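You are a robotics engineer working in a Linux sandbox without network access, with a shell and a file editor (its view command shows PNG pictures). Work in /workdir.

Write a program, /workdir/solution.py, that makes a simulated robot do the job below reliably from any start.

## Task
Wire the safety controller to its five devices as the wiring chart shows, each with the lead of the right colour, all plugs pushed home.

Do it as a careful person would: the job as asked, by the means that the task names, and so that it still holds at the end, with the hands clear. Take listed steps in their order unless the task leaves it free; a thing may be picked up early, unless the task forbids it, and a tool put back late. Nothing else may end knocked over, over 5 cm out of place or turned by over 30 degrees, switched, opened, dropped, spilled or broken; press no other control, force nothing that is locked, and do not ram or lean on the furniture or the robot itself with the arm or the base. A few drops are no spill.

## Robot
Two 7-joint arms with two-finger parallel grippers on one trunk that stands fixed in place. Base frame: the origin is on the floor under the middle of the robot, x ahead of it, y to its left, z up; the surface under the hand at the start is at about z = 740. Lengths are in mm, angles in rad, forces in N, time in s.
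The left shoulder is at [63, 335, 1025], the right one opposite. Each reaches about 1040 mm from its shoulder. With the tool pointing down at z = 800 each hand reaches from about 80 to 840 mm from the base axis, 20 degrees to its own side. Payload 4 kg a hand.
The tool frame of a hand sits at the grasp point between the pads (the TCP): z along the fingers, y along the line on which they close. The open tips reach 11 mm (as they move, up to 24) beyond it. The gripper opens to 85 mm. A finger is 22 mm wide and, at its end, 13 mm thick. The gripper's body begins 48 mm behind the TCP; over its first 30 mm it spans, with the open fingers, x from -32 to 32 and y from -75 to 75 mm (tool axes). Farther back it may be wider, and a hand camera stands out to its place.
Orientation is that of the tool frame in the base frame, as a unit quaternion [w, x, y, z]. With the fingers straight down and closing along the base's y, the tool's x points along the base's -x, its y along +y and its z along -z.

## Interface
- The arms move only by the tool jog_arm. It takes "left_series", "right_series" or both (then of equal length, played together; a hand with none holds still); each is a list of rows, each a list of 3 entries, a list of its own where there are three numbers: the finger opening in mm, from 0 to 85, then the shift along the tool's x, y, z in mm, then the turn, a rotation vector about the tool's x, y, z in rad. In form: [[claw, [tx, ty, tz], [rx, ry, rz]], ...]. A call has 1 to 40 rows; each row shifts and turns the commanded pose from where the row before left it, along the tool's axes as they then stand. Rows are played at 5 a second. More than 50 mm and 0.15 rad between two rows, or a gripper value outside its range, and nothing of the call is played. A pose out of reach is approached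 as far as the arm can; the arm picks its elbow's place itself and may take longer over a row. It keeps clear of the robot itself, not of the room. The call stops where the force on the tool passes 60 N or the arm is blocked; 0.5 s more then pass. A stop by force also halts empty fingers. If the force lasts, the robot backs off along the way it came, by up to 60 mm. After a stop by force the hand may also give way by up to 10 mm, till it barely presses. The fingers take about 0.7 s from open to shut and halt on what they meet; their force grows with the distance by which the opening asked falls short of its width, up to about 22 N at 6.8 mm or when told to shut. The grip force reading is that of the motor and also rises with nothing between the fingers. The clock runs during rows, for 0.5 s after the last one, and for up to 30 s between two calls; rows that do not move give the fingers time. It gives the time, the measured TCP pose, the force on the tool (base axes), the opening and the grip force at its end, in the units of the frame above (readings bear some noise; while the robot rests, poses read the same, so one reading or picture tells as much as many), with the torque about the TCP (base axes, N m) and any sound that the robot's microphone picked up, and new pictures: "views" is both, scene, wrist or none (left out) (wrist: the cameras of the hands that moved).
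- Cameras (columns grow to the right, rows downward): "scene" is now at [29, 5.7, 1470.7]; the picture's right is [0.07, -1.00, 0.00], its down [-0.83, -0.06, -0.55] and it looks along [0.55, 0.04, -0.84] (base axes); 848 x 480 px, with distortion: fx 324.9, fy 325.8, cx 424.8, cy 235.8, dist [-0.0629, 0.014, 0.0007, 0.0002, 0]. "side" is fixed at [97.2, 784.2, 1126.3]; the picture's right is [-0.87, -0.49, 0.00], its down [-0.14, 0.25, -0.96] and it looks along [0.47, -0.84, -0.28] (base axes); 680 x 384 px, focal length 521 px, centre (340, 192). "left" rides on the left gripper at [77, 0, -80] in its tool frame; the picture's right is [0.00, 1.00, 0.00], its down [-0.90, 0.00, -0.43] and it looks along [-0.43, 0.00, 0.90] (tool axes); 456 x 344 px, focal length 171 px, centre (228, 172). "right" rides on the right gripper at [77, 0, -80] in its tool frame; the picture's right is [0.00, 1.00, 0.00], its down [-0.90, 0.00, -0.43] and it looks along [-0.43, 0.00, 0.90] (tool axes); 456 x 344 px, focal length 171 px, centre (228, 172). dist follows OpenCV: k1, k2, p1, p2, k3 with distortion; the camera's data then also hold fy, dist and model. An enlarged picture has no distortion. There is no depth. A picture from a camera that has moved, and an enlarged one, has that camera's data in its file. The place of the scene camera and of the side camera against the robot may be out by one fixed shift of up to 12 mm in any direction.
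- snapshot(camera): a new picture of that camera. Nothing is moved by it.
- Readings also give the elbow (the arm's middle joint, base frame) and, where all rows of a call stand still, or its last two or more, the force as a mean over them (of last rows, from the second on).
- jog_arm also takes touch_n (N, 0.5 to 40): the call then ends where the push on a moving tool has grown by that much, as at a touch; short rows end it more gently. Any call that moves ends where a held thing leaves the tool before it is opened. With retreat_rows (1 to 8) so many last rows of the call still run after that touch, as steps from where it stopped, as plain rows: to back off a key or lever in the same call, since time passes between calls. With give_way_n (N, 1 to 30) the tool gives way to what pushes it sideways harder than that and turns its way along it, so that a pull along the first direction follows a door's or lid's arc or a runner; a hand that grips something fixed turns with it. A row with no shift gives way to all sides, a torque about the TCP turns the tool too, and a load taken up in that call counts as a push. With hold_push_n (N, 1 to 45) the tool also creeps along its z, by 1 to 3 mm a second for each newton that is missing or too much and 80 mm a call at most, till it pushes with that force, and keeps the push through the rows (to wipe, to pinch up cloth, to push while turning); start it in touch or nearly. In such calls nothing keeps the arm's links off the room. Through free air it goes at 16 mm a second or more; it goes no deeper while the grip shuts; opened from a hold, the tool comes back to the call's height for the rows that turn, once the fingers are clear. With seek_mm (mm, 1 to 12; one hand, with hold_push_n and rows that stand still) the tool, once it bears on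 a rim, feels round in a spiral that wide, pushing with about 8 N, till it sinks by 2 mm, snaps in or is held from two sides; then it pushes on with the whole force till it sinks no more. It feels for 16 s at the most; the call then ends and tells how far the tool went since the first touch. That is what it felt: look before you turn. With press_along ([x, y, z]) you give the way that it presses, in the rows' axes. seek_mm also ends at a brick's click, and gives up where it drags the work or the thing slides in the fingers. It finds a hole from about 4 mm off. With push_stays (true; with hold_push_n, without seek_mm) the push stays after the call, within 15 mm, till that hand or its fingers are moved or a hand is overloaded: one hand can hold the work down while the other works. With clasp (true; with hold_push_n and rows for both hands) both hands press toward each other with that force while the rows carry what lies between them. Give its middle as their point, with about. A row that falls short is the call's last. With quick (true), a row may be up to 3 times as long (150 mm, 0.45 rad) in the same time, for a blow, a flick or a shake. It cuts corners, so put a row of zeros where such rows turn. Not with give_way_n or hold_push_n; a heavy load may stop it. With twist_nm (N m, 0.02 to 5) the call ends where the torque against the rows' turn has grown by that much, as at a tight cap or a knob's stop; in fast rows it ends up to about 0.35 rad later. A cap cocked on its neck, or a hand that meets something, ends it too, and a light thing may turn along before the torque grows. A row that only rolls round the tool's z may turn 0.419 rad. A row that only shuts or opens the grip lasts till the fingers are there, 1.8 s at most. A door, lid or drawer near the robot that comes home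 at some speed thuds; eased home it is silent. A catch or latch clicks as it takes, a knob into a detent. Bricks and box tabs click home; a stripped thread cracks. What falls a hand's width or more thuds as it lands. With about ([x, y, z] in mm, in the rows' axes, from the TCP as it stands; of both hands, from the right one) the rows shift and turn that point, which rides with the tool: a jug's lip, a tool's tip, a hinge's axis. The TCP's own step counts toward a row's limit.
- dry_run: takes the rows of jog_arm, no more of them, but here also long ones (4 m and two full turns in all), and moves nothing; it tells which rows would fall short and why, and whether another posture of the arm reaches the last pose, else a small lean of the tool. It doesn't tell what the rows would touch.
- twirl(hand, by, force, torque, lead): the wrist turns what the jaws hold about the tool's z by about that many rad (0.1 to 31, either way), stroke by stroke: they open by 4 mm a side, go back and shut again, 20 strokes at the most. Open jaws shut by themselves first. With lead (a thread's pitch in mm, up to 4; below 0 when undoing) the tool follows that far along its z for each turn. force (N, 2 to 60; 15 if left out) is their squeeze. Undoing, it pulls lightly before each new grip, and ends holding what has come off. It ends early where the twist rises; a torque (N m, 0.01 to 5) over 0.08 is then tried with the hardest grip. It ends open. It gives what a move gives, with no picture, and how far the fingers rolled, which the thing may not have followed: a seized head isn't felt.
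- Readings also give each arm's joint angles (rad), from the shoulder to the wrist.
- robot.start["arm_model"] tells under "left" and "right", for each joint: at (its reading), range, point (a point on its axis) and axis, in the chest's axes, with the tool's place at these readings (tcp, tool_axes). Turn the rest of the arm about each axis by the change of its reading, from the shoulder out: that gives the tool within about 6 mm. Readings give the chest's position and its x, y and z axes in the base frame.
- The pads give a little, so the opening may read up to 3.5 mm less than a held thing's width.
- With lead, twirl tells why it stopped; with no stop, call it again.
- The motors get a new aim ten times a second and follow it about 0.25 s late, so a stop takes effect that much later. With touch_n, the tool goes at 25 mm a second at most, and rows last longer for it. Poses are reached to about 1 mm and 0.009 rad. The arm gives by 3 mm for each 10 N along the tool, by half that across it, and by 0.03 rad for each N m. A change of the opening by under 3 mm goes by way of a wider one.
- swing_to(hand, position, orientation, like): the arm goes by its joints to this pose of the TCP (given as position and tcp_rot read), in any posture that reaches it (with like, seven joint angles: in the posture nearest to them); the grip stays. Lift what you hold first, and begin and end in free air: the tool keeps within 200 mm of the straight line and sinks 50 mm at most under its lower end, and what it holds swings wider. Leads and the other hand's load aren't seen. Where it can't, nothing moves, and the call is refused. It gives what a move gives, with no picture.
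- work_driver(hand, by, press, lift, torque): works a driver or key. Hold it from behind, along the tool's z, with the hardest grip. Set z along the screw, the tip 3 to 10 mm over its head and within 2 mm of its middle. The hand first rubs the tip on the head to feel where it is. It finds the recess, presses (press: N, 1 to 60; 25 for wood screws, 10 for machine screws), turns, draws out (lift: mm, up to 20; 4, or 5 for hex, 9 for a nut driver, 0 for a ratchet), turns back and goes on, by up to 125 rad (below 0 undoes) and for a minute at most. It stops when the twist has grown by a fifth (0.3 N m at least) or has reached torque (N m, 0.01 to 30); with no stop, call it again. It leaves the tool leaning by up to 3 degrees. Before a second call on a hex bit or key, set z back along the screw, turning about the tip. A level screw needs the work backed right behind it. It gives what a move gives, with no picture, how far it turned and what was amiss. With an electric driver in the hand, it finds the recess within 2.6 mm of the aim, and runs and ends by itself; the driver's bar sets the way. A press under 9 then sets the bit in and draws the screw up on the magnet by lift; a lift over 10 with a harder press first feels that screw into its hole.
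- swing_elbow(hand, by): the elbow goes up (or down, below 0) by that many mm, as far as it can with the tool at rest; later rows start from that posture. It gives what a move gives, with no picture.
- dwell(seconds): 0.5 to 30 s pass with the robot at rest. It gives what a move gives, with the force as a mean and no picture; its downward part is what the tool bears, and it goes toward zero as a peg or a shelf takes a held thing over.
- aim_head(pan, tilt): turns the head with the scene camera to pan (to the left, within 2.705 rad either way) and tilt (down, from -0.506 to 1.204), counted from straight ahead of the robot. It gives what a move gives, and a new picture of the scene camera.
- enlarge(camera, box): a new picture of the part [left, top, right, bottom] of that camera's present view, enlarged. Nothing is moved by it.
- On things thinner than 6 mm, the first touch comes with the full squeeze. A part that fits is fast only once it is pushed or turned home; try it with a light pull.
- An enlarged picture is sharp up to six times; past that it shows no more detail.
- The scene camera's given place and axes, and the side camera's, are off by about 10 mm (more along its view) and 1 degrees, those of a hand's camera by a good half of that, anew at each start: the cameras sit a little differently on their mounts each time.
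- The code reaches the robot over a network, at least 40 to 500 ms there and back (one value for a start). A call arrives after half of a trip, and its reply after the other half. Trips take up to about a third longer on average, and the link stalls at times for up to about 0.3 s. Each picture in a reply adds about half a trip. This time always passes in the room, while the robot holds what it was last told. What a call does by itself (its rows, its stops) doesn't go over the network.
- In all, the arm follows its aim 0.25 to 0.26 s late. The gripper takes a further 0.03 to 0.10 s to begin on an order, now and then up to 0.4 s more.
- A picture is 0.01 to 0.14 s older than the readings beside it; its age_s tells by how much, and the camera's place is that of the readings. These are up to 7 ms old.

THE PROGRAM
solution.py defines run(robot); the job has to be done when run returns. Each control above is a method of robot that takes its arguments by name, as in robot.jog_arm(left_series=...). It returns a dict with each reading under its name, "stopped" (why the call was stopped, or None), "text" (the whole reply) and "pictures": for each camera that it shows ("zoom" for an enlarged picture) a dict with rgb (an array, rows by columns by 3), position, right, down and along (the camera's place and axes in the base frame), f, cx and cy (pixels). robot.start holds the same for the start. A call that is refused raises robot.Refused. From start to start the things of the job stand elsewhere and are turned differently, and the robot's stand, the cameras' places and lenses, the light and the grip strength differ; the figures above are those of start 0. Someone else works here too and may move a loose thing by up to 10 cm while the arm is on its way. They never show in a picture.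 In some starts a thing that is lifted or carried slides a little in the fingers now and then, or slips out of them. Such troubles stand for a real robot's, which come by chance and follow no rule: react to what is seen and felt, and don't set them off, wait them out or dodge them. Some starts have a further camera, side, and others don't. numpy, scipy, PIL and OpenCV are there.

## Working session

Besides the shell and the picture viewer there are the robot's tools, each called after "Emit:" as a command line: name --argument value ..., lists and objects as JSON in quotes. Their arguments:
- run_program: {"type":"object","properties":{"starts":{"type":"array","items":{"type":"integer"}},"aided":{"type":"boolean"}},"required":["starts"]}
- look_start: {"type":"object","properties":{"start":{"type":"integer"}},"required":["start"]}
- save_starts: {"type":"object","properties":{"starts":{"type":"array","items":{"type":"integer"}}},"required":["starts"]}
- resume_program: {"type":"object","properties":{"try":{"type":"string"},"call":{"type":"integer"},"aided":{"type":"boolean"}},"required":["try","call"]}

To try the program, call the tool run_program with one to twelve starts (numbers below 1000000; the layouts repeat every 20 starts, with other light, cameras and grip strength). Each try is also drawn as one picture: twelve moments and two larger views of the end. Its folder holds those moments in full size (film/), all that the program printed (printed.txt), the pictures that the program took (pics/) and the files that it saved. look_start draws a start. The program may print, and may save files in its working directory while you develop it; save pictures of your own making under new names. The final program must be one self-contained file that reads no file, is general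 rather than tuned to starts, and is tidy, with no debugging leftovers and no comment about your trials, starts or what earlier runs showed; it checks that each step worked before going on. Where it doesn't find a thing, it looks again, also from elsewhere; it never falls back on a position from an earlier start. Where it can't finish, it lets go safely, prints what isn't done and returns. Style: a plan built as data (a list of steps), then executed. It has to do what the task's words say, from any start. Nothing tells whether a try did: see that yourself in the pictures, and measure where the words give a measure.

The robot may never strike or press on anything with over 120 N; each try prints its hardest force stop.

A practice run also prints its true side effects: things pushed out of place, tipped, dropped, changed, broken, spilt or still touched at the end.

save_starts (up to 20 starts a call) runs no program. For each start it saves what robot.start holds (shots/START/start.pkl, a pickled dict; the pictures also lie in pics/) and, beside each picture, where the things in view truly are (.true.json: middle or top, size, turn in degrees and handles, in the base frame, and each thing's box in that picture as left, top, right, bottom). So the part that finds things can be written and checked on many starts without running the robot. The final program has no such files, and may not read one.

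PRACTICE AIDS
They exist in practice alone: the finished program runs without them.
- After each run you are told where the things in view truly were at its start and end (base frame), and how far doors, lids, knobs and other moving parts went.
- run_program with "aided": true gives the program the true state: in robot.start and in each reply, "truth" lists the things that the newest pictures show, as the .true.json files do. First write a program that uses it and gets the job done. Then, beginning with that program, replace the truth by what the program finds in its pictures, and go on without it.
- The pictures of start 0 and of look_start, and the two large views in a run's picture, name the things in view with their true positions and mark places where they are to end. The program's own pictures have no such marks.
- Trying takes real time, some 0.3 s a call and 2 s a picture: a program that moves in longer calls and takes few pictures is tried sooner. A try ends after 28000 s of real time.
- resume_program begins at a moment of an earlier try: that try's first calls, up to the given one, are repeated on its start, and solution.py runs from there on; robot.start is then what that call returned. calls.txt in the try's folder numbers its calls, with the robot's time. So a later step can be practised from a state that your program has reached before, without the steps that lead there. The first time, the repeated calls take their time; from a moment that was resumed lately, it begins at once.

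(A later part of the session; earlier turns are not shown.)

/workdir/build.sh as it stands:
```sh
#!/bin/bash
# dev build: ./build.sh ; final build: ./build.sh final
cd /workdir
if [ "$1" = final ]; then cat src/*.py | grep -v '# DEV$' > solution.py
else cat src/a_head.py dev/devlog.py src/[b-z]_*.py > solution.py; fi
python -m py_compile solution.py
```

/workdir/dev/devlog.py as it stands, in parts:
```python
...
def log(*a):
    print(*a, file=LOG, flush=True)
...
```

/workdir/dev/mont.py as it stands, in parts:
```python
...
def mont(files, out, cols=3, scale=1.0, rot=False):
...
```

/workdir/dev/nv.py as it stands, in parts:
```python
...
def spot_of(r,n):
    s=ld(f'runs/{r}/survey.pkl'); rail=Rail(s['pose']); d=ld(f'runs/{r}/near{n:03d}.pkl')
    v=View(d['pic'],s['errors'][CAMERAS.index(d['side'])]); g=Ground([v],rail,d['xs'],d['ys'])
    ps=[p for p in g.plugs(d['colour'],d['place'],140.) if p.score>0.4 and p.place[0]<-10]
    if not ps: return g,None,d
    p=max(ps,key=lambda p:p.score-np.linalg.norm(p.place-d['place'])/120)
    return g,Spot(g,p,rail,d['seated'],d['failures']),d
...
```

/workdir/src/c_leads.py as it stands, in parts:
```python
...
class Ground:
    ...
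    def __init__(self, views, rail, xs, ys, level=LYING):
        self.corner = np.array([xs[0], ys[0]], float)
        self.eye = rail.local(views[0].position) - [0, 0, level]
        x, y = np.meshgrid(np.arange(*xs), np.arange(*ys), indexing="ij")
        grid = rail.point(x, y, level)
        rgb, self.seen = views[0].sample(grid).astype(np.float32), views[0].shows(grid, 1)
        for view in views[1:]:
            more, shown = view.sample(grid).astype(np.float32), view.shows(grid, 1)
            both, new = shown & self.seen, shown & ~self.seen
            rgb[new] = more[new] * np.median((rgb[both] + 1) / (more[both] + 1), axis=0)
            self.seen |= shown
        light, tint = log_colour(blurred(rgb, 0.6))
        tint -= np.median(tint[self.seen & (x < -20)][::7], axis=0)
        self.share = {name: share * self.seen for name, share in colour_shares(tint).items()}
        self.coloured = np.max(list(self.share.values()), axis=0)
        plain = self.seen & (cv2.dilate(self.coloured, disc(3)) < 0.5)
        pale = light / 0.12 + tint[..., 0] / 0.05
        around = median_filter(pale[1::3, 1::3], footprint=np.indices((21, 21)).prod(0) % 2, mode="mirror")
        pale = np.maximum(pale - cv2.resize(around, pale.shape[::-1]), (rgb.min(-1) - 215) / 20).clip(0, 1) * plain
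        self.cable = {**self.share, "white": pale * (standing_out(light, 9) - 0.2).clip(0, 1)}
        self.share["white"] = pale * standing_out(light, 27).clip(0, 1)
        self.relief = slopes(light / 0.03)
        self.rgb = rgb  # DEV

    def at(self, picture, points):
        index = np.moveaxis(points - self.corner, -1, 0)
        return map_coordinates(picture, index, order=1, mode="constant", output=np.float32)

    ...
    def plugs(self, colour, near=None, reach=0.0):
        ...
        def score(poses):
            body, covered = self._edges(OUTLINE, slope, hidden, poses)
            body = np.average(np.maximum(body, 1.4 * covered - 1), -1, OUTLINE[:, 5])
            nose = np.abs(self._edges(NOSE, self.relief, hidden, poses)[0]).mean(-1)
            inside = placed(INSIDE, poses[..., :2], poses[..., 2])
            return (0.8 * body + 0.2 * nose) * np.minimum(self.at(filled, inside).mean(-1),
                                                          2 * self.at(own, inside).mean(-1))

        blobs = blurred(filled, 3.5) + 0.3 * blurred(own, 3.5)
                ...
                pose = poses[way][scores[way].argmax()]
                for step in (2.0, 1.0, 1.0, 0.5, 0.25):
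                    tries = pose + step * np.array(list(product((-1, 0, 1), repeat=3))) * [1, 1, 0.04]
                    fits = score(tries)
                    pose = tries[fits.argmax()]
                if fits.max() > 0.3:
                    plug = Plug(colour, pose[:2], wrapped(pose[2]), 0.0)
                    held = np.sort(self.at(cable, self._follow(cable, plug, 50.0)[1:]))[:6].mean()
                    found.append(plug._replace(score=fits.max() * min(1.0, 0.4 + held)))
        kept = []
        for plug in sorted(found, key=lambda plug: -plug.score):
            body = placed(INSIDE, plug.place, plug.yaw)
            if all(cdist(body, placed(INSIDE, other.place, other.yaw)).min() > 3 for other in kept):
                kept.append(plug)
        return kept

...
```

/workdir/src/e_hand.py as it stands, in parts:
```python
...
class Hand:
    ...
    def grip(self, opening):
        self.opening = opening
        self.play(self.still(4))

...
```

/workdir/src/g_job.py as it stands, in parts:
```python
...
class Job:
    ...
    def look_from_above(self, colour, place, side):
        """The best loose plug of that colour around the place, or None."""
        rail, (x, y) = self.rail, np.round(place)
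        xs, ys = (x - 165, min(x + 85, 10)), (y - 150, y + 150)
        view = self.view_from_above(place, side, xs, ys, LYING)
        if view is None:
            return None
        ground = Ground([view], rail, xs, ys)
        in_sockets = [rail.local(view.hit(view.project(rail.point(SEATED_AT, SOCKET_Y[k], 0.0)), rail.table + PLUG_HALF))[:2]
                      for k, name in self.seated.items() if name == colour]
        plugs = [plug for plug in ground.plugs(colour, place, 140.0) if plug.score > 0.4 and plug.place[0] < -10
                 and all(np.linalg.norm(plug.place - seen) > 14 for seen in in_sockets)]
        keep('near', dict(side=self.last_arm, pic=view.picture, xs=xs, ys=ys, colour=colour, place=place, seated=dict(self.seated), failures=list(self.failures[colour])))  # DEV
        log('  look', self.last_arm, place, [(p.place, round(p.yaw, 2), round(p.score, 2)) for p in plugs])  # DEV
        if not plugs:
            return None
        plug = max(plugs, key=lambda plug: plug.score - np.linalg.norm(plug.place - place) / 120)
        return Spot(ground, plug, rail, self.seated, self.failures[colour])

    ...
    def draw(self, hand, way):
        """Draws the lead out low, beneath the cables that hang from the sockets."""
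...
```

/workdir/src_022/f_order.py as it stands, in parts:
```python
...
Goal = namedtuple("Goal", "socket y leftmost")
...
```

```bash
cd /workdir && sed -i 's|self.share\["white"\] = pale \* standing_out(light, 27).clip(0, 1)|self.share["white"] = cv2.dilate(pale * standing_out(light, 27).clip(0, 1), disc(3))|; s|min(1.0, 0.4 + held)|min(1.0, 0.3 + 1.6 * held)|' src/c_leads.py && grep -n 'share\["white"\] =\|1.6 \* held' src/c_leads.py && python dev/t23.py | grep -v start60; cat dev/t18.py
```

```text
90:        self.share["white"] = cv2.dilate(pale * standing_out(light, 27).clip(0, 1), disc(3))
159:                    found.append(plug._replace(score=fits.max() * min(1.0, 0.3 + 1.6 * held)))
020_start71/near032 [] -> [(-116, -395, 0.05, 0.46)]
021_start67/near020 [(-85, -198, 0.54, 0.9), (-54, -250, 0.57, 0.66)] -> [(-85, -198, 0.54, 0.9), (-54, -250, 0.57, 0.82)]
021_start67/near023 [(-98, -173, -0.17, 0.98), (-67, -239, -0.17, 0.72)] -> [(-98, -173, -0.17, 0.98), (-70, -238, 2.96, 0.75), (-132, -174, -0.36, 0.41)]
021_start67/near025 [(-66, -239, -0.4, 0.92)] -> [(-67, -238, -0.39, 0.94), (-161, -170, 2.41, 0.39)]
021_start67/near026 [(-111, -240, -0.76, 0.87)] -> [(-111, -240, -0.76, 0.87), (-99, -196, -0.54, 0.43)]
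021_start70/near028 [(-135, -348, -0.03, 0.92), (-123, -405, 0.38, 0.69)] -> [(-135, -348, -0.03, 0.92), (-123, -405, 0.4, 0.79)]
021_start75/near005 [(-167, -152, 1.07, 0.74)] -> [(-169, -155, 1.08, 0.81)]
021_start77/near003 [(-139, -92, -0.01, 0.95), (-138, -157, -0.02, 0.93)] -> [(-139, -92, -0.01, 0.95), (-138, -157, -0.02, 0.93), (-142, -125, -2.65, 0.39)]
022_start63/near028 [(-139, -359, -1.16, 0.84), (-90, -324, -1.38, 0.77)] -> [(-139, -359, -1.16, 0.84), (-91, -324, -1.41, 0.82), (-102, -229, -1.43, 0.39)]
022_start66/near003 [(-173, -104, 0.18, 0.96), (-169, -165, 0.11, 0.9)] -> [(-173, -104, 0.18, 0.96), (-169, -165, 0.11, 0.9), (-271, -188, -2.98, 0.46), (-213, -245, -0.89, 0.39)]
022_start66/near032 [(-110, -456, -0.32, 0.79)] -> [(-111, -456, -0.31, 0.81), (-216, -385, 2.21, 0.41)]
022_start66/near095 [(-158, -99, 1.28, 0.96)] -> [(-158, -99, 1.28, 0.96), (-195, -107, -2.08, 0.39)]
022_start66/near097 [(-158, -100, 1.26, 0.96)] -> [(-158, -100, 1.26, 0.96), (-167, -13, 1.76, 0.43)]
022_start66/near099 [(-158, -100, 1.26, 0.95)] -> [(-158, -100, 1.26, 0.95), (-166, -12, 1.77, 0.41), (-196, -108, -2.07, 0.39)]
022_start66/near101 [(-158, -99, 1.27, 0.97)] -> [(-158, -99, 1.27, 0.97), (-166, -13, 1.79, 0.44)]
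022_start66/near103 [(-158, -100, 1.26, 0.95)] -> [(-158, -100, 1.26, 0.95), (-167, -12, 1.82, 0.41)]
022_start66/near105 [(-158, -100, 1.26, 0.95), (-166, -10, 1.48, 0.4)] -> [(-158, -100, 1.26, 0.95), (-166, -10, 1.47, 0.49)]
022_start66/near107 [(-158, -99, 1.27, 0.96)] -> [(-158, -99, 1.27, 0.96), (-166, -12, 1.78, 0.39)]
022_start66/near109 [(-159, -99, 1.27, 0.96)] -> [(-159, -99, 1.27, 0.96), (-197, -109, -2.07, 0.39)]
022_start66/near111 [(-158, -100, 1.26, 0.95)] -> [(-158, -100, 1.26, 0.95), (-166, -12, 1.77, 0.43)]
022_start66/near116 [(-158, -100, 1.26, 0.95)] -> [(-158, -100, 1.26, 0.95), (-166, -12, 1.76, 0.39)]
022_start66/near118 [(-158, -100, 1.26, 0.96)] -> [(-158, -100, 1.26, 0.96), (-196, -108, -2.07, 0.39)]
022_start66/near120 [(-158, -100, 1.26, 0.96)] -> [(-158, -100, 1.26, 0.96), (-196, -109, -2.07, 0.39)]
022_start66/near124 [(-158, -100, 1.26, 0.96)] -> [(-158, -100, 1.26, 0.96), (-167, -12, 1.79, 0.39)]
022_start66/near128 [(-158, -100, 1.26, 0.95)] -> [(-158, -100, 1.26, 0.95), (-196, -108, -2.08, 0.39)]
022_start69/near027 [] -> [(-126, -386, -1.26, 0.63)]
022_start69/near030 [] -> [(-40, -75, 0.12, 0.43), (-48, -158, -0.19, 0.42)]
022_start69/near031 [(-127, -387, -1.27, 0.76)] -> [(-127, -386, -1.27, 0.8), (-48, -212, -0.13, 0.44)]
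022_start69/near032 [] -> [(-127, -386, -1.29, 0.68)]
022_start69/near034 [] -> [(-126, -386, -1.3, 0.55)]
022_start69/near042 [(-126, -387, -1.27, 0.49)] -> [(-127, -387, -1.29, 0.7)]
022_start78/near026 [(-115, -415, 0.01, 0.78), (-118, -475, -0.19, 0.6)] -> [(-116, -414, 0.03, 0.83), (-118, -475, -0.19, 0.74)]
022_start78/near028 [(-126, -376, -1.25, 0.64)] -> [(-127, -376, -1.27, 0.75)]
022_start79/near003 [(-49, -189, -0.03, 0.98), (-47, -129, -0.03, 0.97)] -> [(-49, -189, -0.03, 0.98), (-47, -129, -0.03, 0.97), (-136, -195, -2.96, 0.39)]
022_start79/near024 [(-113, -396, 0.05, 0.61)] -> [(-114, -395, 0.05, 0.79), (-126, -452, 0.1, 0.43)]
022_start79/near026 [(-127, -374, -1.19, 0.69)] -> [(-127, -374, -1.21, 0.8)]
022_start80/near005 [(-194, -144, 1.21, 0.76)] -> [(-193, -140, 1.21, 0.77)]
022_start80/near029 [(-178, -406, -1.43, 0.55), (-125, -399, -1.37, 0.4)] -> [(-180, -406, -1.63, 0.78), (-124, -399, -1.4, 0.54)]
022_start80/near033 [(-82, -302, -1.26, 0.79)] -> [(-82, -302, -1.26, 0.79), (-101, -240, -1.68, 0.41)]
022_start80/near038 [(-80, -275, -1.04, 0.73), (-95, -234, -1.33, 0.55), (-111, -202, 1.83, 0.42)] -> [(-80, -275, -1.05, 0.76), (-101, -222, -0.86, 0.49), (-99, -195, 2.49, 0.44), (-149, -150, -0.84, 0.42)]
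022_start80/near039 [(-85, -242, -0.93, 0.78), (-86, -199, -0.41, 0.49)] -> [(-85, -242, -0.93, 0.78), (-104, -188, 2.44, 0.51)]
022_start80/near041 [(-48, -269, -0.65, 0.84), (-70, -203, -0.39, 0.44)] -> [(-49, -269, -0.66, 0.88), (-70, -203, -0.39, 0.53), (-80, -221, -0.71, 0.43)]
022_start80/near042 [(-98, -239, -0.92, 0.8), (-107, -199, -0.84, 0.49)] -> [(-98, -239, -0.92, 0.8), (-108, -199, -0.85, 0.53)]
022_start80/near044 [(-52, -251, -0.61, 0.87)] -> [(-54, -250, -0.61, 0.92), (-97, -199, -0.89, 0.53)]
191 271
exec(open('/workdir/dev/first.py').read())
jobs=[('015_start47',0),('015_start51',0)]+[('020_start71',i) for i in (3,4,5,12,13,14)]+[('020_start62',i) for i in (2,3,11,12,13)]+[('020_start65',i) for i in (2,4,12,13)]
for r,i in jobs:
    g,rail=table_of(r,i); print(r,i,[(p.place.round(),round(float(p.yaw),1),round(float(p.score),2)) for p in g.rough_plugs('white')[:2]])
```

```bash
cd /workdir && sed -i 's|self.share\["white"\] = cv2.dilate(pale \* standing_out(light, 27).clip(0, 1), disc(3))|self.share["white"] = pale * standing_out(light, 27).clip(0, 1)|; s|min(1.0, 0.3 + 1.6 \* held)|min(1.0, 0.35 + 1.4 * held)|' src/c_leads.py && python - <<'E'
p='/workdir/src/c_leads.py'; s=open(p).read()
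old='''            return (0.8 * body + 0.2 * nose) * np.minimum(self.at(filled, inside).mean(-1),
                                                          2 * self.at(own, inside).mean(-1))
'''
new='''            fill = np.minimum(self.at(filled, inside).mean(-1), 2 * self.at(own, inside).mean(-1))
            return (0.8 * body + 0.2 * nose) * np.minimum(1.15 * fill, 0.85 + 0.15 * fill)
'''
assert old in s
open(p,'w').write(s.replace(old,new))
E
python dev/t23.py | grep -v start60
```

```text
020_start65/near029 [(-114, -394, 0.02, 0.89), (-117, -453, -0.15, 0.81)] -> [(-114, -394, 0.02, 0.89), (-119, -452, -0.15, 0.83)]
020_start71/near032 [] -> [(-116, -395, 0.04, 0.51)]
021_start67/near020 [(-85, -198, 0.54, 0.9), (-54, -250, 0.57, 0.66)] -> [(-85, -198, 0.54, 0.9), (-54, -250, 0.57, 0.8)]
021_start67/near022 [(-38, -183, -0.18, 0.98), (-55, -244, -0.41, 0.79)] -> [(-38, -183, -0.18, 0.98), (-55, -244, -0.41, 0.91)]
021_start67/near023 [(-98, -173, -0.17, 0.98), (-67, -239, -0.17, 0.72)] -> [(-98, -173, -0.17, 0.98), (-70, -238, 2.96, 0.8), (-133, -174, -0.36, 0.42)]
021_start67/near025 [(-66, -239, -0.4, 0.92)] -> [(-67, -238, -0.39, 0.93), (-160, -170, 2.41, 0.39)]
021_start67/near026 [(-111, -240, -0.76, 0.87)] -> [(-111, -240, -0.76, 0.87), (-101, -194, 2.39, 0.47)]
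021_start75/near005 [(-167, -152, 1.07, 0.74)] -> [(-169, -155, 1.08, 0.81), (-214, -241, -1.99, 0.4)]
022_start63/near005 [(-114, -152, 0.63, 0.91)] -> [(-114, -152, 0.63, 0.91), (-227, -234, -2.45, 0.4)]
022_start63/near028 [(-139, -359, -1.16, 0.84), (-90, -324, -1.38, 0.77)] -> [(-139, -359, -1.16, 0.84), (-91, -324, -1.39, 0.79), (-108, -205, 1.83, 0.39)]
022_start66/near003 [(-173, -104, 0.18, 0.96), (-169, -165, 0.11, 0.9)] -> [(-173, -104, 0.18, 0.96), (-169, -165, 0.11, 0.9), (-267, -191, 2.49, 0.41), (-214, -245, -0.9, 0.4)]
022_start66/near095 [(-158, -99, 1.28, 0.96)] -> [(-158, -99, 1.28, 0.96), (-195, -107, -2.08, 0.4), (-167, -11, 1.78, 0.39)]
022_start66/near097 [(-158, -100, 1.26, 0.96)] -> [(-158, -100, 1.26, 0.96), (-167, -12, 1.78, 0.41)]
022_start66/near099 [(-158, -100, 1.26, 0.95)] -> [(-158, -100, 1.26, 0.95), (-196, -109, -2.08, 0.41)]
022_start66/near101 [(-158, -99, 1.27, 0.97)] -> [(-158, -99, 1.27, 0.97), (-166, -12, 1.77, 0.4)]
022_start66/near103 [(-158, -100, 1.26, 0.95)] -> [(-158, -100, 1.26, 0.95), (-167, -12, 1.83, 0.41)]
022_start66/near105 [(-158, -100, 1.26, 0.95), (-166, -10, 1.48, 0.4)] -> [(-158, -100, 1.26, 0.95), (-166, -10, 1.48, 0.52)]
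022_start66/near107 [(-158, -99, 1.27, 0.96)] -> [(-158, -99, 1.27, 0.96), (-166, -12, 1.75, 0.39)]
022_start66/near111 [(-158, -100, 1.26, 0.95)] -> [(-158, -100, 1.26, 0.95), (-166, -12, 1.77, 0.44)]
022_start66/near116 [(-158, -100, 1.26, 0.95)] -> [(-158, -100, 1.26, 0.95), (-166, -12, 1.75, 0.42)]
022_start66/near118 [(-158, -100, 1.26, 0.96)] -> [(-158, -100, 1.26, 0.96), (-196, -109, -2.07, 0.41)]
022_start66/near120 [(-158, -100, 1.26, 0.96)] -> [(-158, -100, 1.26, 0.96), (-196, -109, -2.07, 0.41), (-168, -12, 1.83, 0.4)]
022_start66/near124 [(-158, -100, 1.26, 0.96)] -> [(-158, -100, 1.26, 0.96), (-166, -12, 1.73, 0.47)]
022_start66/near128 [(-158, -100, 1.26, 0.95)] -> [(-158, -100, 1.26, 0.95), (-197, -109, -2.08, 0.41)]
022_start66/near130 [(-158, -100, 1.26, 0.96)] -> [(-158, -100, 1.26, 0.96), (-196, -109, -2.07, 0.39)]
022_start69/near005 [(-172, -200, 1.09, 0.7)] -> [(-171, -197, 1.09, 0.68)]
022_start69/near027 [] -> [(-126, -385, -1.26, 0.62)]
022_start69/near031 [(-127, -387, -1.27, 0.76)] -> [(-127, -386, -1.27, 0.8), (-50, -211, -0.15, 0.44)]
022_start69/near032 [] -> [(-126, -386, -1.29, 0.67)]
022_start69/near034 [] -> [(-126, -387, -1.3, 0.53)]
022_start69/near042 [(-126, -387, -1.27, 0.49)] -> [(-126, -387, -1.29, 0.7)]
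022_start78/near026 [(-115, -415, 0.01, 0.78), (-118, -475, -0.19, 0.6)] -> [(-115, -415, -0.0, 0.8), (-118, -475, -0.18, 0.73)]
022_start79/near003 [(-49, -189, -0.03, 0.98), (-47, -129, -0.03, 0.97)] -> [(-49, -189, -0.03, 0.98), (-47, -129, -0.03, 0.97), (-134, -194, -3.01, 0.41), (-188, -203, 2.39, 0.39)]
022_start79/near024 [(-113, -396, 0.05, 0.61)] -> [(-114, -395, 0.05, 0.78), (-125, -452, 0.12, 0.41)]
022_start80/near005 [(-194, -144, 1.21, 0.76)] -> [(-193, -141, 1.22, 0.77)]
022_start80/near029 [(-178, -406, -1.43, 0.55), (-125, -399, -1.37, 0.4)] -> [(-179, -406, -1.59, 0.73), (-125, -399, -1.37, 0.53)]
022_start80/near033 [(-82, -302, -1.26, 0.79)] -> [(-82, -302, -1.26, 0.79), (-108, -238, -1.59, 0.43)]
022_start80/near038 [(-80, -275, -1.04, 0.73), (-95, -234, -1.33, 0.55), (-111, -202, 1.83, 0.42)] -> [(-80, -275, -1.05, 0.76), (-96, -234, -1.34, 0.62), (-111, -199, 1.78, 0.56), (-154, -145, -0.41, 0.4)]
022_start80/near039 [(-85, -242, -0.93, 0.78), (-86, -199, -0.41, 0.49)] -> [(-85, -242, -0.93, 0.78), (-85, -199, -0.4, 0.53)]
022_start80/near041 [(-48, -269, -0.65, 0.84), (-70, -203, -0.39, 0.44)] -> [(-49, -269, -0.66, 0.88), (-81, -222, -0.77, 0.42), (-71, -203, -0.55, 0.42)]
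022_start80/near042 [(-98, -239, -0.92, 0.8), (-107, -199, -0.84, 0.49)] -> [(-98, -239, -0.92, 0.8), (-108, -199, -0.85, 0.56), (-120, -157, 2.34, 0.41)]
022_start80/near044 [(-52, -251, -0.61, 0.87)] -> [(-54, -250, -0.61, 0.91)]
022_start80/near045 [(-154, -346, -1.36, 0.82)] -> [(-155, -344, -1.36, 0.82)]
192 271
```

```bash
cd /workdir && python - <<'E'
p='/workdir/src/c_leads.py'; s=open(p).read()
new='''            return (0.8 * body + 0.2 * nose) * np.minimum(self.at(filled, inside).mean(-1),
                                                          2 * self.at(own, inside).mean(-1))
'''
old='''            fill = np.minimum(self.at(filled, inside).mean(-1), 2 * self.at(own, inside).mean(-1))
            return (0.8 * body + 0.2 * nose) * np.minimum(1.15 * fill, 0.85 + 0.15 * fill)
'''
s=s.replace(old,new).replace("min(1.0, 0.35 + 1.4 * held)","min(1.0, 0.4 + held)")
open(p,'w').write(s)
E
sed -i 's/if plug.score > 0.4 and plug.place\[0\] < -10/if plug.score > 0.35 and plug.place[0] < -10/' src/g_job.py; diff src_022/c_leads.py src/c_leads.py; cat > dev/t25.py <<'E'
exec(open('/workdir/dev/nv.py').read().split("if __name__")[0])
ims=[]
for a in sys.argv[1:]:
    r,n=a.split(':'); g,spot,d=spot_of(r,int(n))
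    ways=spot.ways(Goal(None,-395.,True),0)
    print(a,spot.plug,len(ways))
    for w in ways[:5]: print('  %.1f'%w.cost,w.side,w.carries,w.hold.grip.opening,w.hold.place,'%.2f'%w.hold.yaw,w.end.place-w.hold.place,'%.2f'%(w.end.yaw-w.hold.yaw))
    ims.append(draw(spot,ways[0] if ways else None,a[9:],1.6))
mont(ims,'v/a.png',3)
E
python dev/t25.py 022_start66:5 022_start66:3 022_start80:5; bash dev/lg.sh 022 66 | head -30; python dev/ov.py 022_start66:0,1,2,3,8,12
```

```text
53a54,59
> def standing_out(light, size):
>     """How much brighter than their surroundings things under that size are; near the top of the scale less is asked."""
>     ridge = cv2.morphologyEx(light, cv2.MORPH_TOPHAT, disc(size))
>     return ridge / (0.8 * (np.log(261.0) - light + ridge)).clip(0.04, 0.15)
> 
> 
83,87c89,90
<         self.share["white"] = pale * (cv2.morphologyEx(light, cv2.MORPH_TOPHAT, disc(27)) / 0.15).clip(0, 1)
<         self.cable = dict(self.share)
<         ridge = cv2.morphologyEx(light, cv2.MORPH_TOPHAT, disc(9))
<         headroom = np.log(261.0) - (light - ridge)
<         self.cable["white"] = pale * (ridge / (0.8 * headroom).clip(0.04, 0.15) - 0.2).clip(0, 1)
---
>         self.cable = {**self.share, "white": pale * (standing_out(light, 9) - 0.2).clip(0, 1)}
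>         self.share["white"] = pale * standing_out(light, 27).clip(0, 1)
022_start66:5 Plug(colour='white', place=array([-175.9, -126.7]), yaw=np.float64(1.1371975511965928), score=np.float64(0.9195584256176583)) 10
  7.5 right False 28.0 [-193.9 -165.8] 0.65 [-20.   0.] -0.57
  8.1 right False 28.0 [-203.7 -183.2] 0.61 [-10. -20.] -0.57
  15.2 right False 28.0 [-193.9 -165.8] -1.59 [30. 20.] 0.00
  16.9 right False 28.0 [-203.7 -183.2] -1.63 [-30. -20.] 0.00
  18.0 right False 28.0 [-213.4 -200.7] 0.57 [-20. -30.] 0.00
022_start66:3 Plug(colour='white', place=array([-168.8, -164.7]), yaw=np.float64(0.11453292519942915), score=np.float64(0.9035181551958864)) 53
  0.1 right True 26.0 [-172.7 -165.2] 0.11 [0. 0.] 0.00
  1.1 right True 26.0 [-172.7 -165.2] 0.11 [  0. -10.] 0.00
  2.5 left False 26.0 [-172.7 -165.2] 0.11 [20. 30.] 0.00
  2.5 right False 26.0 [-172.7 -165.2] 0.11 [-30.  20.] 0.00
  3.5 left False 16.0 [-211.5 -169.6] 0.11 [30. 20.] 0.00
022_start80:5 Plug(colour='white', place=array([-193.5, -143.5]), yaw=np.float64(1.211730476396026), score=np.float64(0.7602081047550935)) 40
  2.9 left False 26.0 [-194.9 -147.3] 1.21 [-20.   0.] -0.61
  3.9 left False 16.0 [-209.  -183.6] 1.17 [ 0. 20.] -0.61
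  7.5 left False 28.0 [-209.  -183.6] 0.72 [ 0. 20.] -0.61
  7.5 right False 28.0 [-209.  -183.6] 0.72 [ 0. 20.] -0.61
  9.0 left False 28.0 [-209.  -183.6] 1.62 [ 0. 20.] -0.61
--- 66
 |order aside {white -395}
== white None -169. -165. 0.11 Carry r 0.1 plug 1.5 h35 | trouble the white plug is out of reach | trouble the white plug is out of reach | trouble the white plug is out of reach | trouble the white plug is out of reach | FAILED l
== white 9 -110. -456. -0.32 Carry r 0.0 plug 1.5 h120 | depth 18.8 0.7 1.2 True
== blue 7 -117. 63. -0.24 Carry r 0.0 plug 1.5 h120 | depth 18.5 0.8 1.2 True
== blue 5 -87. 140. 0.68 Carry r 0.2 plug 6.5 h160 | depth 17.1 0.8 2.5 True
== red 2 -79. 179. 1.23 Shift l 3.5 cable42 0.5 -30. -20. 0.00
== red 2 -108. 159. 1.23 Shift l 6.0 cable42 0.5 0. -70. 0.00
== red 2 -110. 90. 1.30 Carry l 0.1 plug 1.5 h120 | depth 16.4 0.9 1.8 True
== red 1 -138. 163. 1.02 Carry l 0.0 plug 1.5 h160 | depth 16.6 -0.1 1.1 True
== yellow 0 -49. 10. 0.04 Shift l 15.7 cable43 0.5 -10. 0. -0.04
== yellow 0 -60. 8. 0.02 Carry l 0.1 plug 1.5 h90 via309 | depth 17.6 0.3 1.5 True
== yellow 3 -31. -54. -0.92 Shift l 23.1 cable92 0.5 -30. 60. 0.00
== yellow 3 -45. 8. -0.48 Shift l 18.5 cable72 0.5 -20. 0. 0.48
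== yellow 3 -57. 28. -0.13 Shift l 28.7 cable72 0.5 0. 10. 0.13
== yellow 3 -56. 26. -0.29 Shift l 29.1 cable42 0.5 -30. 20. 0.29
== yellow 3 -75. 44. -0.24 Carry r 0.0 plug 1.5 h90 | depth 11.2 1. 3.1 False | depth 13.2 1.9 3.6 False | trouble the plug did not snap in
== yellow 3 -59. 41. -0.31 Shift l 39.1 cable142 0.5 0. 10. 0.00
== yellow 3 -64. 39. -0.41 Shift l 40.6 cable132 0.5 -20. -20. 0.00
== yellow 3 -78. 33. -0.16 Carry r 4.3 plug 1.5 h90 | depth 10.1 0.3 2.8 False | depth 15. 1.6 1.5 False | trouble the plug did not snap in
== yellow 3 -61. 34. -0.22 Shift l 34.1 cable42 0.5 -10. -30. 0.22 | FAILED plug the yellow lead into its controller the plug could not be brought there
== green 4 -140. -396. -0.63 Carry r 0.0 plug 1.5 h90 | trouble the fingers closed to 24.4 mm
== green 4 -178. -386. -0.38 Carry r 0.0 plug 6.5 h120 | depth 15.1 1.1 2.1 True
== green 8 -136. -354. -1.27 Carry r 0.1 plug 1.5 h90 | depth 17.9 0.4 1.2 True |order y3 w6
== yellow 3 -63. 0. -0.46 Shift l 24.1 cable152 0.5 0. 30. 0.00
== yellow 3 -76. 10. -0.69 Shift l 12.7 plug 1.5 -10. 50. 0.69
== yellow 3 -81. 20. -0.52 Carry r 4.0 plug 6.5 h90 | depth 8.8 0.7 4. False | depth 10.5 1.2 2.2 False | trouble the plug did not snap in
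== yellow 3 -78. -4. -0.67 Shift l 28.5 cable142 0.5 -40. 30. 0.00
== yellow 3 -117. 22. -0.67 Carry l 12.2 plug 6.5 h90 40. 50. 0.67 | trouble the lead caught on something
== yellow 3 -74. -6. -0.65 Carry l 33.6 plug 6.5 h90 0. 80. 0.32 | depth 14.1 -0.6 2.7 True | trouble the white plug is out of reach | trouble the white plug is out of reach | trouble the white plug is out of reach | trouble the w
```

View /workdir/v/a.png

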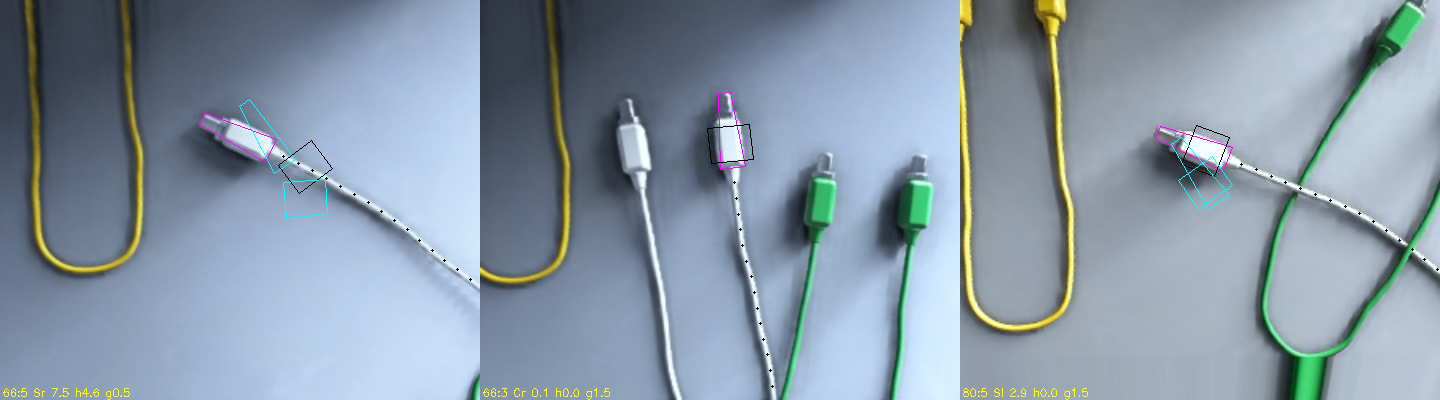

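View /workdir/v/b.png

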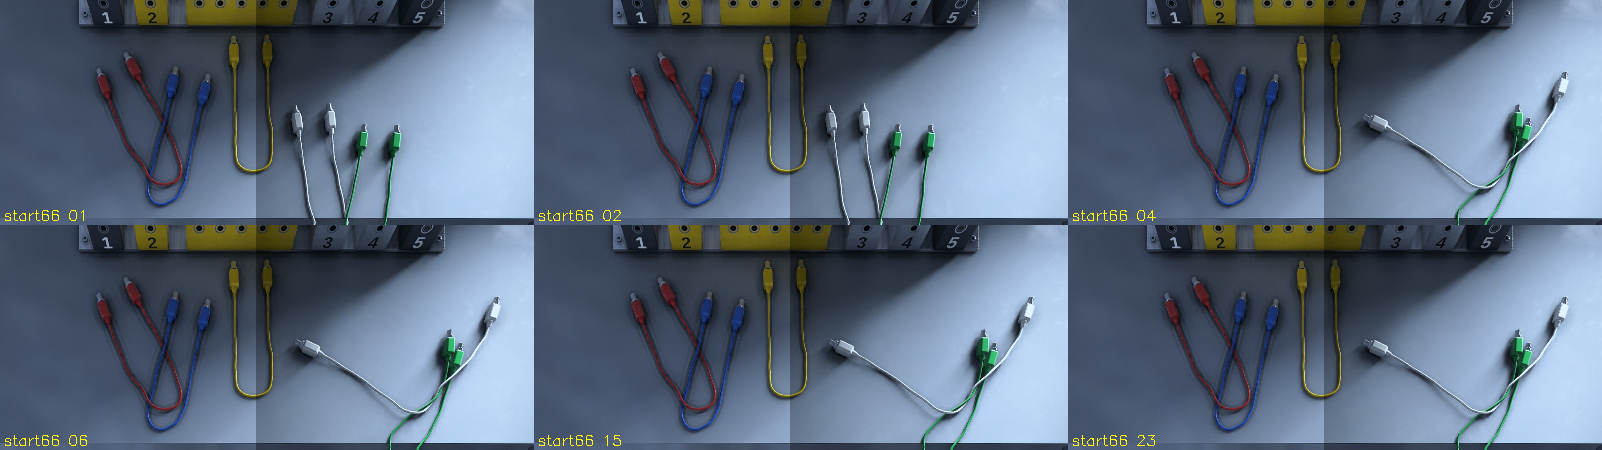

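```bash
cd /workdir && ./build.sh && cp -r src src_024 && cat > dev/lg.sh <<'E'
r=$1; shift
for s in "$@"; do echo "--- $s"; grep -E '^(order|==|  depth|  rock|  trouble|  FAILED|  pressed|  empty|  dry (left|right) [^e])' runs/${r}_start$s/log.txt | sed -e 's/array//g' -e "s/[][(),':]//g" | cut -c1-110 | awk '/^==/{printf "\n%s", $0; next} {printf " |%s", $0}' | tr -s ' ' | sed -e 's/| depth [^|]*True/+/' | cut -c1-230; echo; grep gaps runs/${r}_start$s/log.txt | sed -e 's/np.float64//g' -e 's/[(),]//g' -e 's/: /:/g' | grep -v '{}' ; grep -o "heard: [^]]*" runs/${r}_start$s/log.txt | sort | uniq -c | tr -s ' \n' ' '; echo; done
E
```

```text
(no output)
```

Emit:
run_program --starts '[86,100,89,81,95,85]'

```text
start 86: the program ran to its end; ended at 1287 s after 495 calls; force stops 0; side effects: none; picture: runs/024_start86/film.png
truly, at the start (base frame, mm): red lead middle [489.0, 92.0, 744.0]; red plug middle [586.0, 174.0, 748.0], turned -70.0 degrees; red plug middle [617.0, 122.0, 748.0], turned -60.0 degrees; yellow lead middle [518.0, -95.0, 743.0]; yellow plug middle [643.0, -60.0, 748.0], turned -88.0 degrees; yellow plug middle [645.0, -120.0, 748.0], turned -88.0 degrees; green lead middle [361.0, -305.0, 740.0]; green plug middle [486.0, -291.0, 748.0], turned -98.0 degrees; green plug middle [485.0, -350.0, 748.0], turned -97.0 degrees; blue lead middle [459.0, 51.0, 743.0]; blue plug middle [589.0, 50.0, 748.0], turned -102.0 degrees; blue plug middle [575.0, -7.0, 748.0], turned -104.0 degrees; white lead middle [397.0, -225.0, 743.0]; white plug middle [519.0, -174.0, 748.0], turned -80.0 degrees; white plug middle [523.0, -233.0, 748.0], turned -84.0 degrees
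truly, at the end (base frame, mm): red lead middle [570.0, 19.0, 767.0]; red plug middle [677.0, 85.0, 790.0], turned -89.0 degrees; red plug middle [677.0, 2.0, 790.0], turned -90.0 degrees; yellow lead middle [568.0, 54.0, 766.0]; yellow plug middle [677.0, 165.0, 790.0], turned -90.0 degrees; yellow plug middle [677.0, -34.0, 791.0], turned 18.0 degrees; green lead middle [578.0, -206.0, 772.0]; green plug middle [677.0, -70.0, 790.0], turned -89.0 degrees; green plug middle [677.0, -305.0, 790.0], turned -90.0 degrees; blue lead middle [585.0, -106.0, 766.0]; blue plug middle [676.0, -105.0, 789.0], turned -91.0 degrees; blue plug middle [676.0, -224.0, 791.0], turned -92.0 degrees; white lead middle [601.0, -221.0, 779.0]; white plug middle [677.0, -384.0, 790.0], turned 88.0 degrees; white plug middle [676.0, -141.0, 791.0], turned 76.0 degrees
white 6 the fingers closed to 0.1 mm
white 6 the fingers closed to 0.1 mm
white 6 the lead caught on something
white 6 the lead caught on something
All five leads are wired and their plugs are home.
1286.0

start 100: the program ran to its end; ended at 1083 s after 363 calls; force stops 0; side effects: none; picture: runs/024_start100/film.png
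truly, at the start (base frame, mm): red lead middle [451.0, 255.0, 743.0]; red plug middle [540.0, 349.0, 748.0], turned -57.0 degrees; red plug middle [574.0, 299.0, 748.0], turned -55.0 degrees; yellow lead middle [420.0, 104.0, 743.0]; yellow plug middle [544.0, 140.0, 748.0], turned -87.0 degrees; yellow plug middle [547.0, 80.0, 748.0], turned -87.0 degrees; green lead middle [405.0, -91.0, 744.0]; green plug middle [525.0, -140.0, 748.0], turned -125.0 degrees; green plug middle [491.0, -189.0, 748.0], turned -124.0 degrees; blue lead middle [408.0, 240.0, 745.0]; blue plug middle [539.0, 241.0, 748.0], turned -98.0 degrees; blue plug middle [524.0, 184.0, 748.0], turned -101.0 degrees; white lead middle [357.0, -65.0, 745.0]; white plug middle [465.0, 20.0, 748.0], turned -64.0 degrees; white plug middle [477.0, -43.0, 748.0], turned -65.0 degrees
truly, at the end (base frame, mm): red lead middle [504.0, 246.0, 765.0]; red plug middle [627.0, 285.0, 790.0], turned -90.0 degrees; red plug middle [627.0, 202.0, 790.0], turned -90.0 degrees; yellow lead middle [511.0, 265.0, 770.0]; yellow plug middle [627.0, 365.0, 790.0], turned -90.0 degrees; yellow plug middle [627.0, 166.0, 791.0], turned -90.0 degrees; green lead middle [516.0, 13.0, 769.0]; green plug middle [627.0, 130.0, 790.0], turned -90.0 degrees; green plug middle [627.0, -105.0, 790.0], turned -91.0 degrees; blue lead middle [506.0, 38.0, 764.0]; blue plug middle [627.0, 95.0, 790.0], turned -92.0 degrees; blue plug middle [627.0, -25.0, 790.0], turned -90.0 degrees; white lead middle [519.0, -67.0, 768.0]; white plug middle [627.0, 58.0, 790.0], turned -90.0 degrees; white plug middle [627.0, -185.0, 790.0], turned -90.0 degrees
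white 6 the plug did not snap in
All five leads are wired and their plugs are home.
1081.3

start 89: the program ran to its end; ended at 791 s after 302 calls; force stops 0; side effects: none; picture: runs/024_start89/film.png
truly, at the start (base frame, mm): red lead middle [368.0, 216.0, 743.0]; red plug middle [490.0, 259.0, 748.0], turned -84.0 degrees; red plug middle [497.0, 200.0, 748.0], turned -84.0 degrees; yellow lead middle [414.0, -43.0, 743.0]; yellow plug middle [518.0, 33.0, 748.0], turned -67.0 degrees; yellow plug middle [541.0, -22.0, 748.0], turned -67.0 degrees; green lead middle [371.0, -299.0, 743.0]; green plug middle [485.0, -238.0, 748.0], turned -76.0 degrees; green plug middle [500.0, -296.0, 748.0], turned -76.0 degrees; blue lead middle [383.0, 133.0, 743.0]; blue plug middle [512.0, 150.0, 748.0], turned -96.0 degrees; blue plug middle [506.0, 90.0, 748.0], turned -96.0 degrees; white lead middle [317.0, -141.0, 743.0]; white plug middle [439.0, -95.0, 748.0], turned -83.0 degrees; white plug middle [446.0, -154.0, 748.0], turned -83.0 degrees
truly, at the end (base frame, mm): red lead middle [454.0, 146.0, 766.0]; red plug middle [577.0, 185.0, 790.0], turned -90.0 degrees; red plug middle [577.0, 102.0, 790.0], turned -90.0 degrees; yellow lead middle [461.0, 166.0, 770.0]; yellow plug middle [577.0, 265.0, 791.0], turned -89.0 degrees; yellow plug middle [577.0, 66.0, 791.0], turned -91.0 degrees; green lead middle [467.0, -86.0, 769.0]; green plug middle [577.0, 30.0, 791.0], turned -90.0 degrees; green plug middle [577.0, -205.0, 791.0], turned -90.0 degrees; blue lead middle [456.0, -64.0, 764.0]; blue plug middle [577.0, -6.0, 790.0], turned -91.0 degrees; blue plug middle [577.0, -125.0, 790.0], turned -90.0 degrees; white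 lead middle [468.0, -163.0, 770.0]; white plug middle [577.0, -42.0, 791.0], turned -90.0 degrees; white plug middle [577.0, -285.0, 791.0], turned -90.0 degrees
All five leads are wired and their plugs are home.
790.6

start 81: the program ran to its end; ended at 704 s after 272 calls; force stops 0; side effects: none; picture: runs/024_start81/film.png
truly, at the start (base frame, mm): red lead middle [341.0, 176.0, 744.0]; red plug middle [455.0, 244.0, 748.0], turned -68.0 degrees; red plug middle [469.0, 182.0, 748.0], turned -75.0 degrees; yellow lead middle [372.0, 18.0, 743.0]; yellow plug middle [504.0, 13.0, 748.0], turned -103.0 degrees; yellow plug middle [483.0, -42.0, 748.0], turned -106.0 degrees; green lead middle [345.0, -271.0, 743.0]; green plug middle [458.0, -209.0, 748.0], turned -75.0 degrees; green plug middle [474.0, -267.0, 748.0], turned -75.0 degrees; blue lead middle [331.0, 104.0, 745.0]; blue plug middle [473.0, 122.0, 748.0], turned -89.0 degrees; blue plug middle [437.0, 79.0, 748.0], turned -80.0 degrees; white lead middle [355.0, -132.0, 743.0]; white plug middle [479.0, -92.0, 748.0], turned -85.0 degrees; white plug middle [484.0, -151.0, 748.0], turned -85.0 degrees; wiring chart middle [756.0, -10.0, 913.0], turned -90.0 degrees
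truly, at the end (base frame, mm): red lead middle [473.0, 118.0, 770.0]; red plug middle [577.0, 185.0, 790.0], turned -90.0 degrees; red plug middle [577.0, 102.0, 790.0], turned -90.0 degrees; yellow lead middle [487.0, 129.0, 774.0]; yellow plug middle [577.0, 265.0, 790.0], turned -90.0 degrees; yellow plug middle [577.0, 66.0, 791.0], turned -145.0 degrees; green lead middle [468.0, -86.0, 766.0]; green plug middle [577.0, 30.0, 790.0], turned -90.0 degrees; green plug middle [577.0, -205.0, 791.0], turned -90.0 degrees; blue lead middle [473.0, -21.0, 767.0]; blue plug middle [577.0, -6.0, 789.0], turned -90.0 degrees; blue plug middle [577.0, -125.0, 790.0], turned -91.0 degrees; white lead middle [469.0, -163.0, 767.0]; white plug middle [577.0, -42.0, 791.0], turned -90.0 degrees; white plug middle [577.0, -285.0, 791.0], turned -90.0 degrees
All five leads are wired and their plugs are home.
703.6

start 95: the program ran to its end; ended at 927 s after 344 calls; force stops 0; side effects: none; picture: runs/024_start95/film.png
truly, at the start (base frame, mm): red lead middle [438.0, 325.0, 743.0]; red plug middle [562.0, 365.0, 748.0], turned -85.0 degrees; red plug middle [567.0, 305.0, 748.0], turned -85.0 degrees; yellow lead middle [401.0, 68.0, 744.0]; yellow plug middle [535.0, 72.0, 748.0], turned -97.0 degrees; yellow plug middle [515.0, 18.0, 748.0], turned -99.0 degrees; green lead middle [323.0, -153.0, 742.0]; green plug middle [453.0, -149.0, 748.0], turned -102.0 degrees; green plug middle [440.0, -208.0, 748.0], turned -102.0 degrees; blue lead middle [408.0, 84.0, 744.0]; blue plug middle [490.0, 185.0, 748.0], turned -56.0 degrees; blue plug middle [526.0, 137.0, 748.0], turned -52.0 degrees; white lead middle [362.0, -25.0, 743.0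]; white plug middle [492.0, -23.0, 748.0], turned -103.0 degrees; white plug middle [479.0, -81.0, 748.0], turned -103.0 degrees
truly, at the end (base frame, mm): red lead middle [503.0, 195.0, 769.0]; red plug middle [627.0, 235.0, 791.0], turned -90.0 degrees; red plug middle [627.0, 152.0, 790.0], turned -90.0 degrees; yellow lead middle [530.0, 176.0, 772.0]; yellow plug middle [627.0, 315.0, 790.0], turned -89.0 degrees; yellow plug middle [627.0, 116.0, 789.0], turned -91.0 degrees; green lead middle [518.0, -37.0, 767.0]; green plug middle [627.0, 80.0, 790.0], turned -90.0 degrees; green plug middle [627.0, -155.0, 790.0], turned -89.0 degrees; blue lead middle [513.0, 14.0, 762.0]; blue plug middle [627.0, 44.0, 790.0], turned -90.0 degrees; blue plug middle [627.0, -74.0, 789.0], turned -92.0 degrees; white lead middle [519.0, -113.0, 767.0]; white plug middle [627.0, 8.0, 791.0], turned -89.0 degrees; white plug middle [627.0, -235.0, 791.0], turned -90.0 degrees
green 8 the plug slipped out of the fingers
All five leads are wired and their plugs are home.
926.1

start 85: the program ran to its end; ended at 784 s after 306 calls; force stops 0; side effects: none; picture: runs/024_start85/film.png
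truly, at the start (base frame, mm): red lead middle [400.0, 156.0, 743.0]; red plug middle [529.0, 177.0, 748.0], turned -94.0 degrees; red plug middle [524.0, 117.0, 748.0], turned -94.0 degrees; yellow lead middle [371.0, -85.0, 744.0]; yellow plug middle [502.0, -88.0, 748.0], turned -106.0 degrees; yellow plug middle [485.0, -147.0, 748.0], turned -101.0 degrees; green lead middle [269.0, -308.0, 742.0]; green plug middle [398.0, -292.0, 748.0], turned -96.0 degrees; green plug middle [391.0, -352.0, 748.0], turned -96.0 degrees; blue lead middle [330.0, -54.0, 743.0]; blue plug middle [421.0, 20.0, 748.0], turned -79.0 degrees; blue plug middle [472.0, -39.0, 748.0], turned -70.0 degrees; white lead middle [411.0, -229.0, 743.0]; white plug middle [537.0, -197.0, 748.0], turned -89.0 degrees; white plug middle [538.0, -257.0, 748.0], turned -89.0 degrees; wiring chart middle [756.0, -110.0, 913.0], turned -90.0 degrees
truly, at the end (base frame, mm): red lead middle [454.0, 44.0, 765.0]; red plug middle [577.0, 85.0, 790.0], turned -90.0 degrees; red plug middle [577.0, 2.0, 790.0], turned -90.0 degrees; yellow lead middle [464.0, 51.0, 769.0]; yellow plug middle [577.0, 165.0, 790.0], turned -90.0 degrees; yellow plug middle [577.0, -34.0, 791.0], turned -90.0 degrees; green lead middle [468.0, -187.0, 766.0]; green plug middle [577.0, -70.0, 790.0], turned -89.0 degrees; green plug middle [577.0, -305.0, 791.0], turned -90.0 degrees; blue lead middle [482.0, -110.0, 771.0]; blue plug middle [577.0, -106.0, 790.0], turned -90.0 degrees; blue plug middle [577.0, -224.0, 790.0], turned -91.0 degrees; white lead middle [469.0, -262.0, 767.0]; white plug middle [577.0, -142.0, 791.0], turned -90.0 degrees; white plug middle [577.0, -385.0, 791.0], turned -90.0 degrees
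yellow 3 the lead caught on something
All five leads are wired and their plugs are home.
783.8
```

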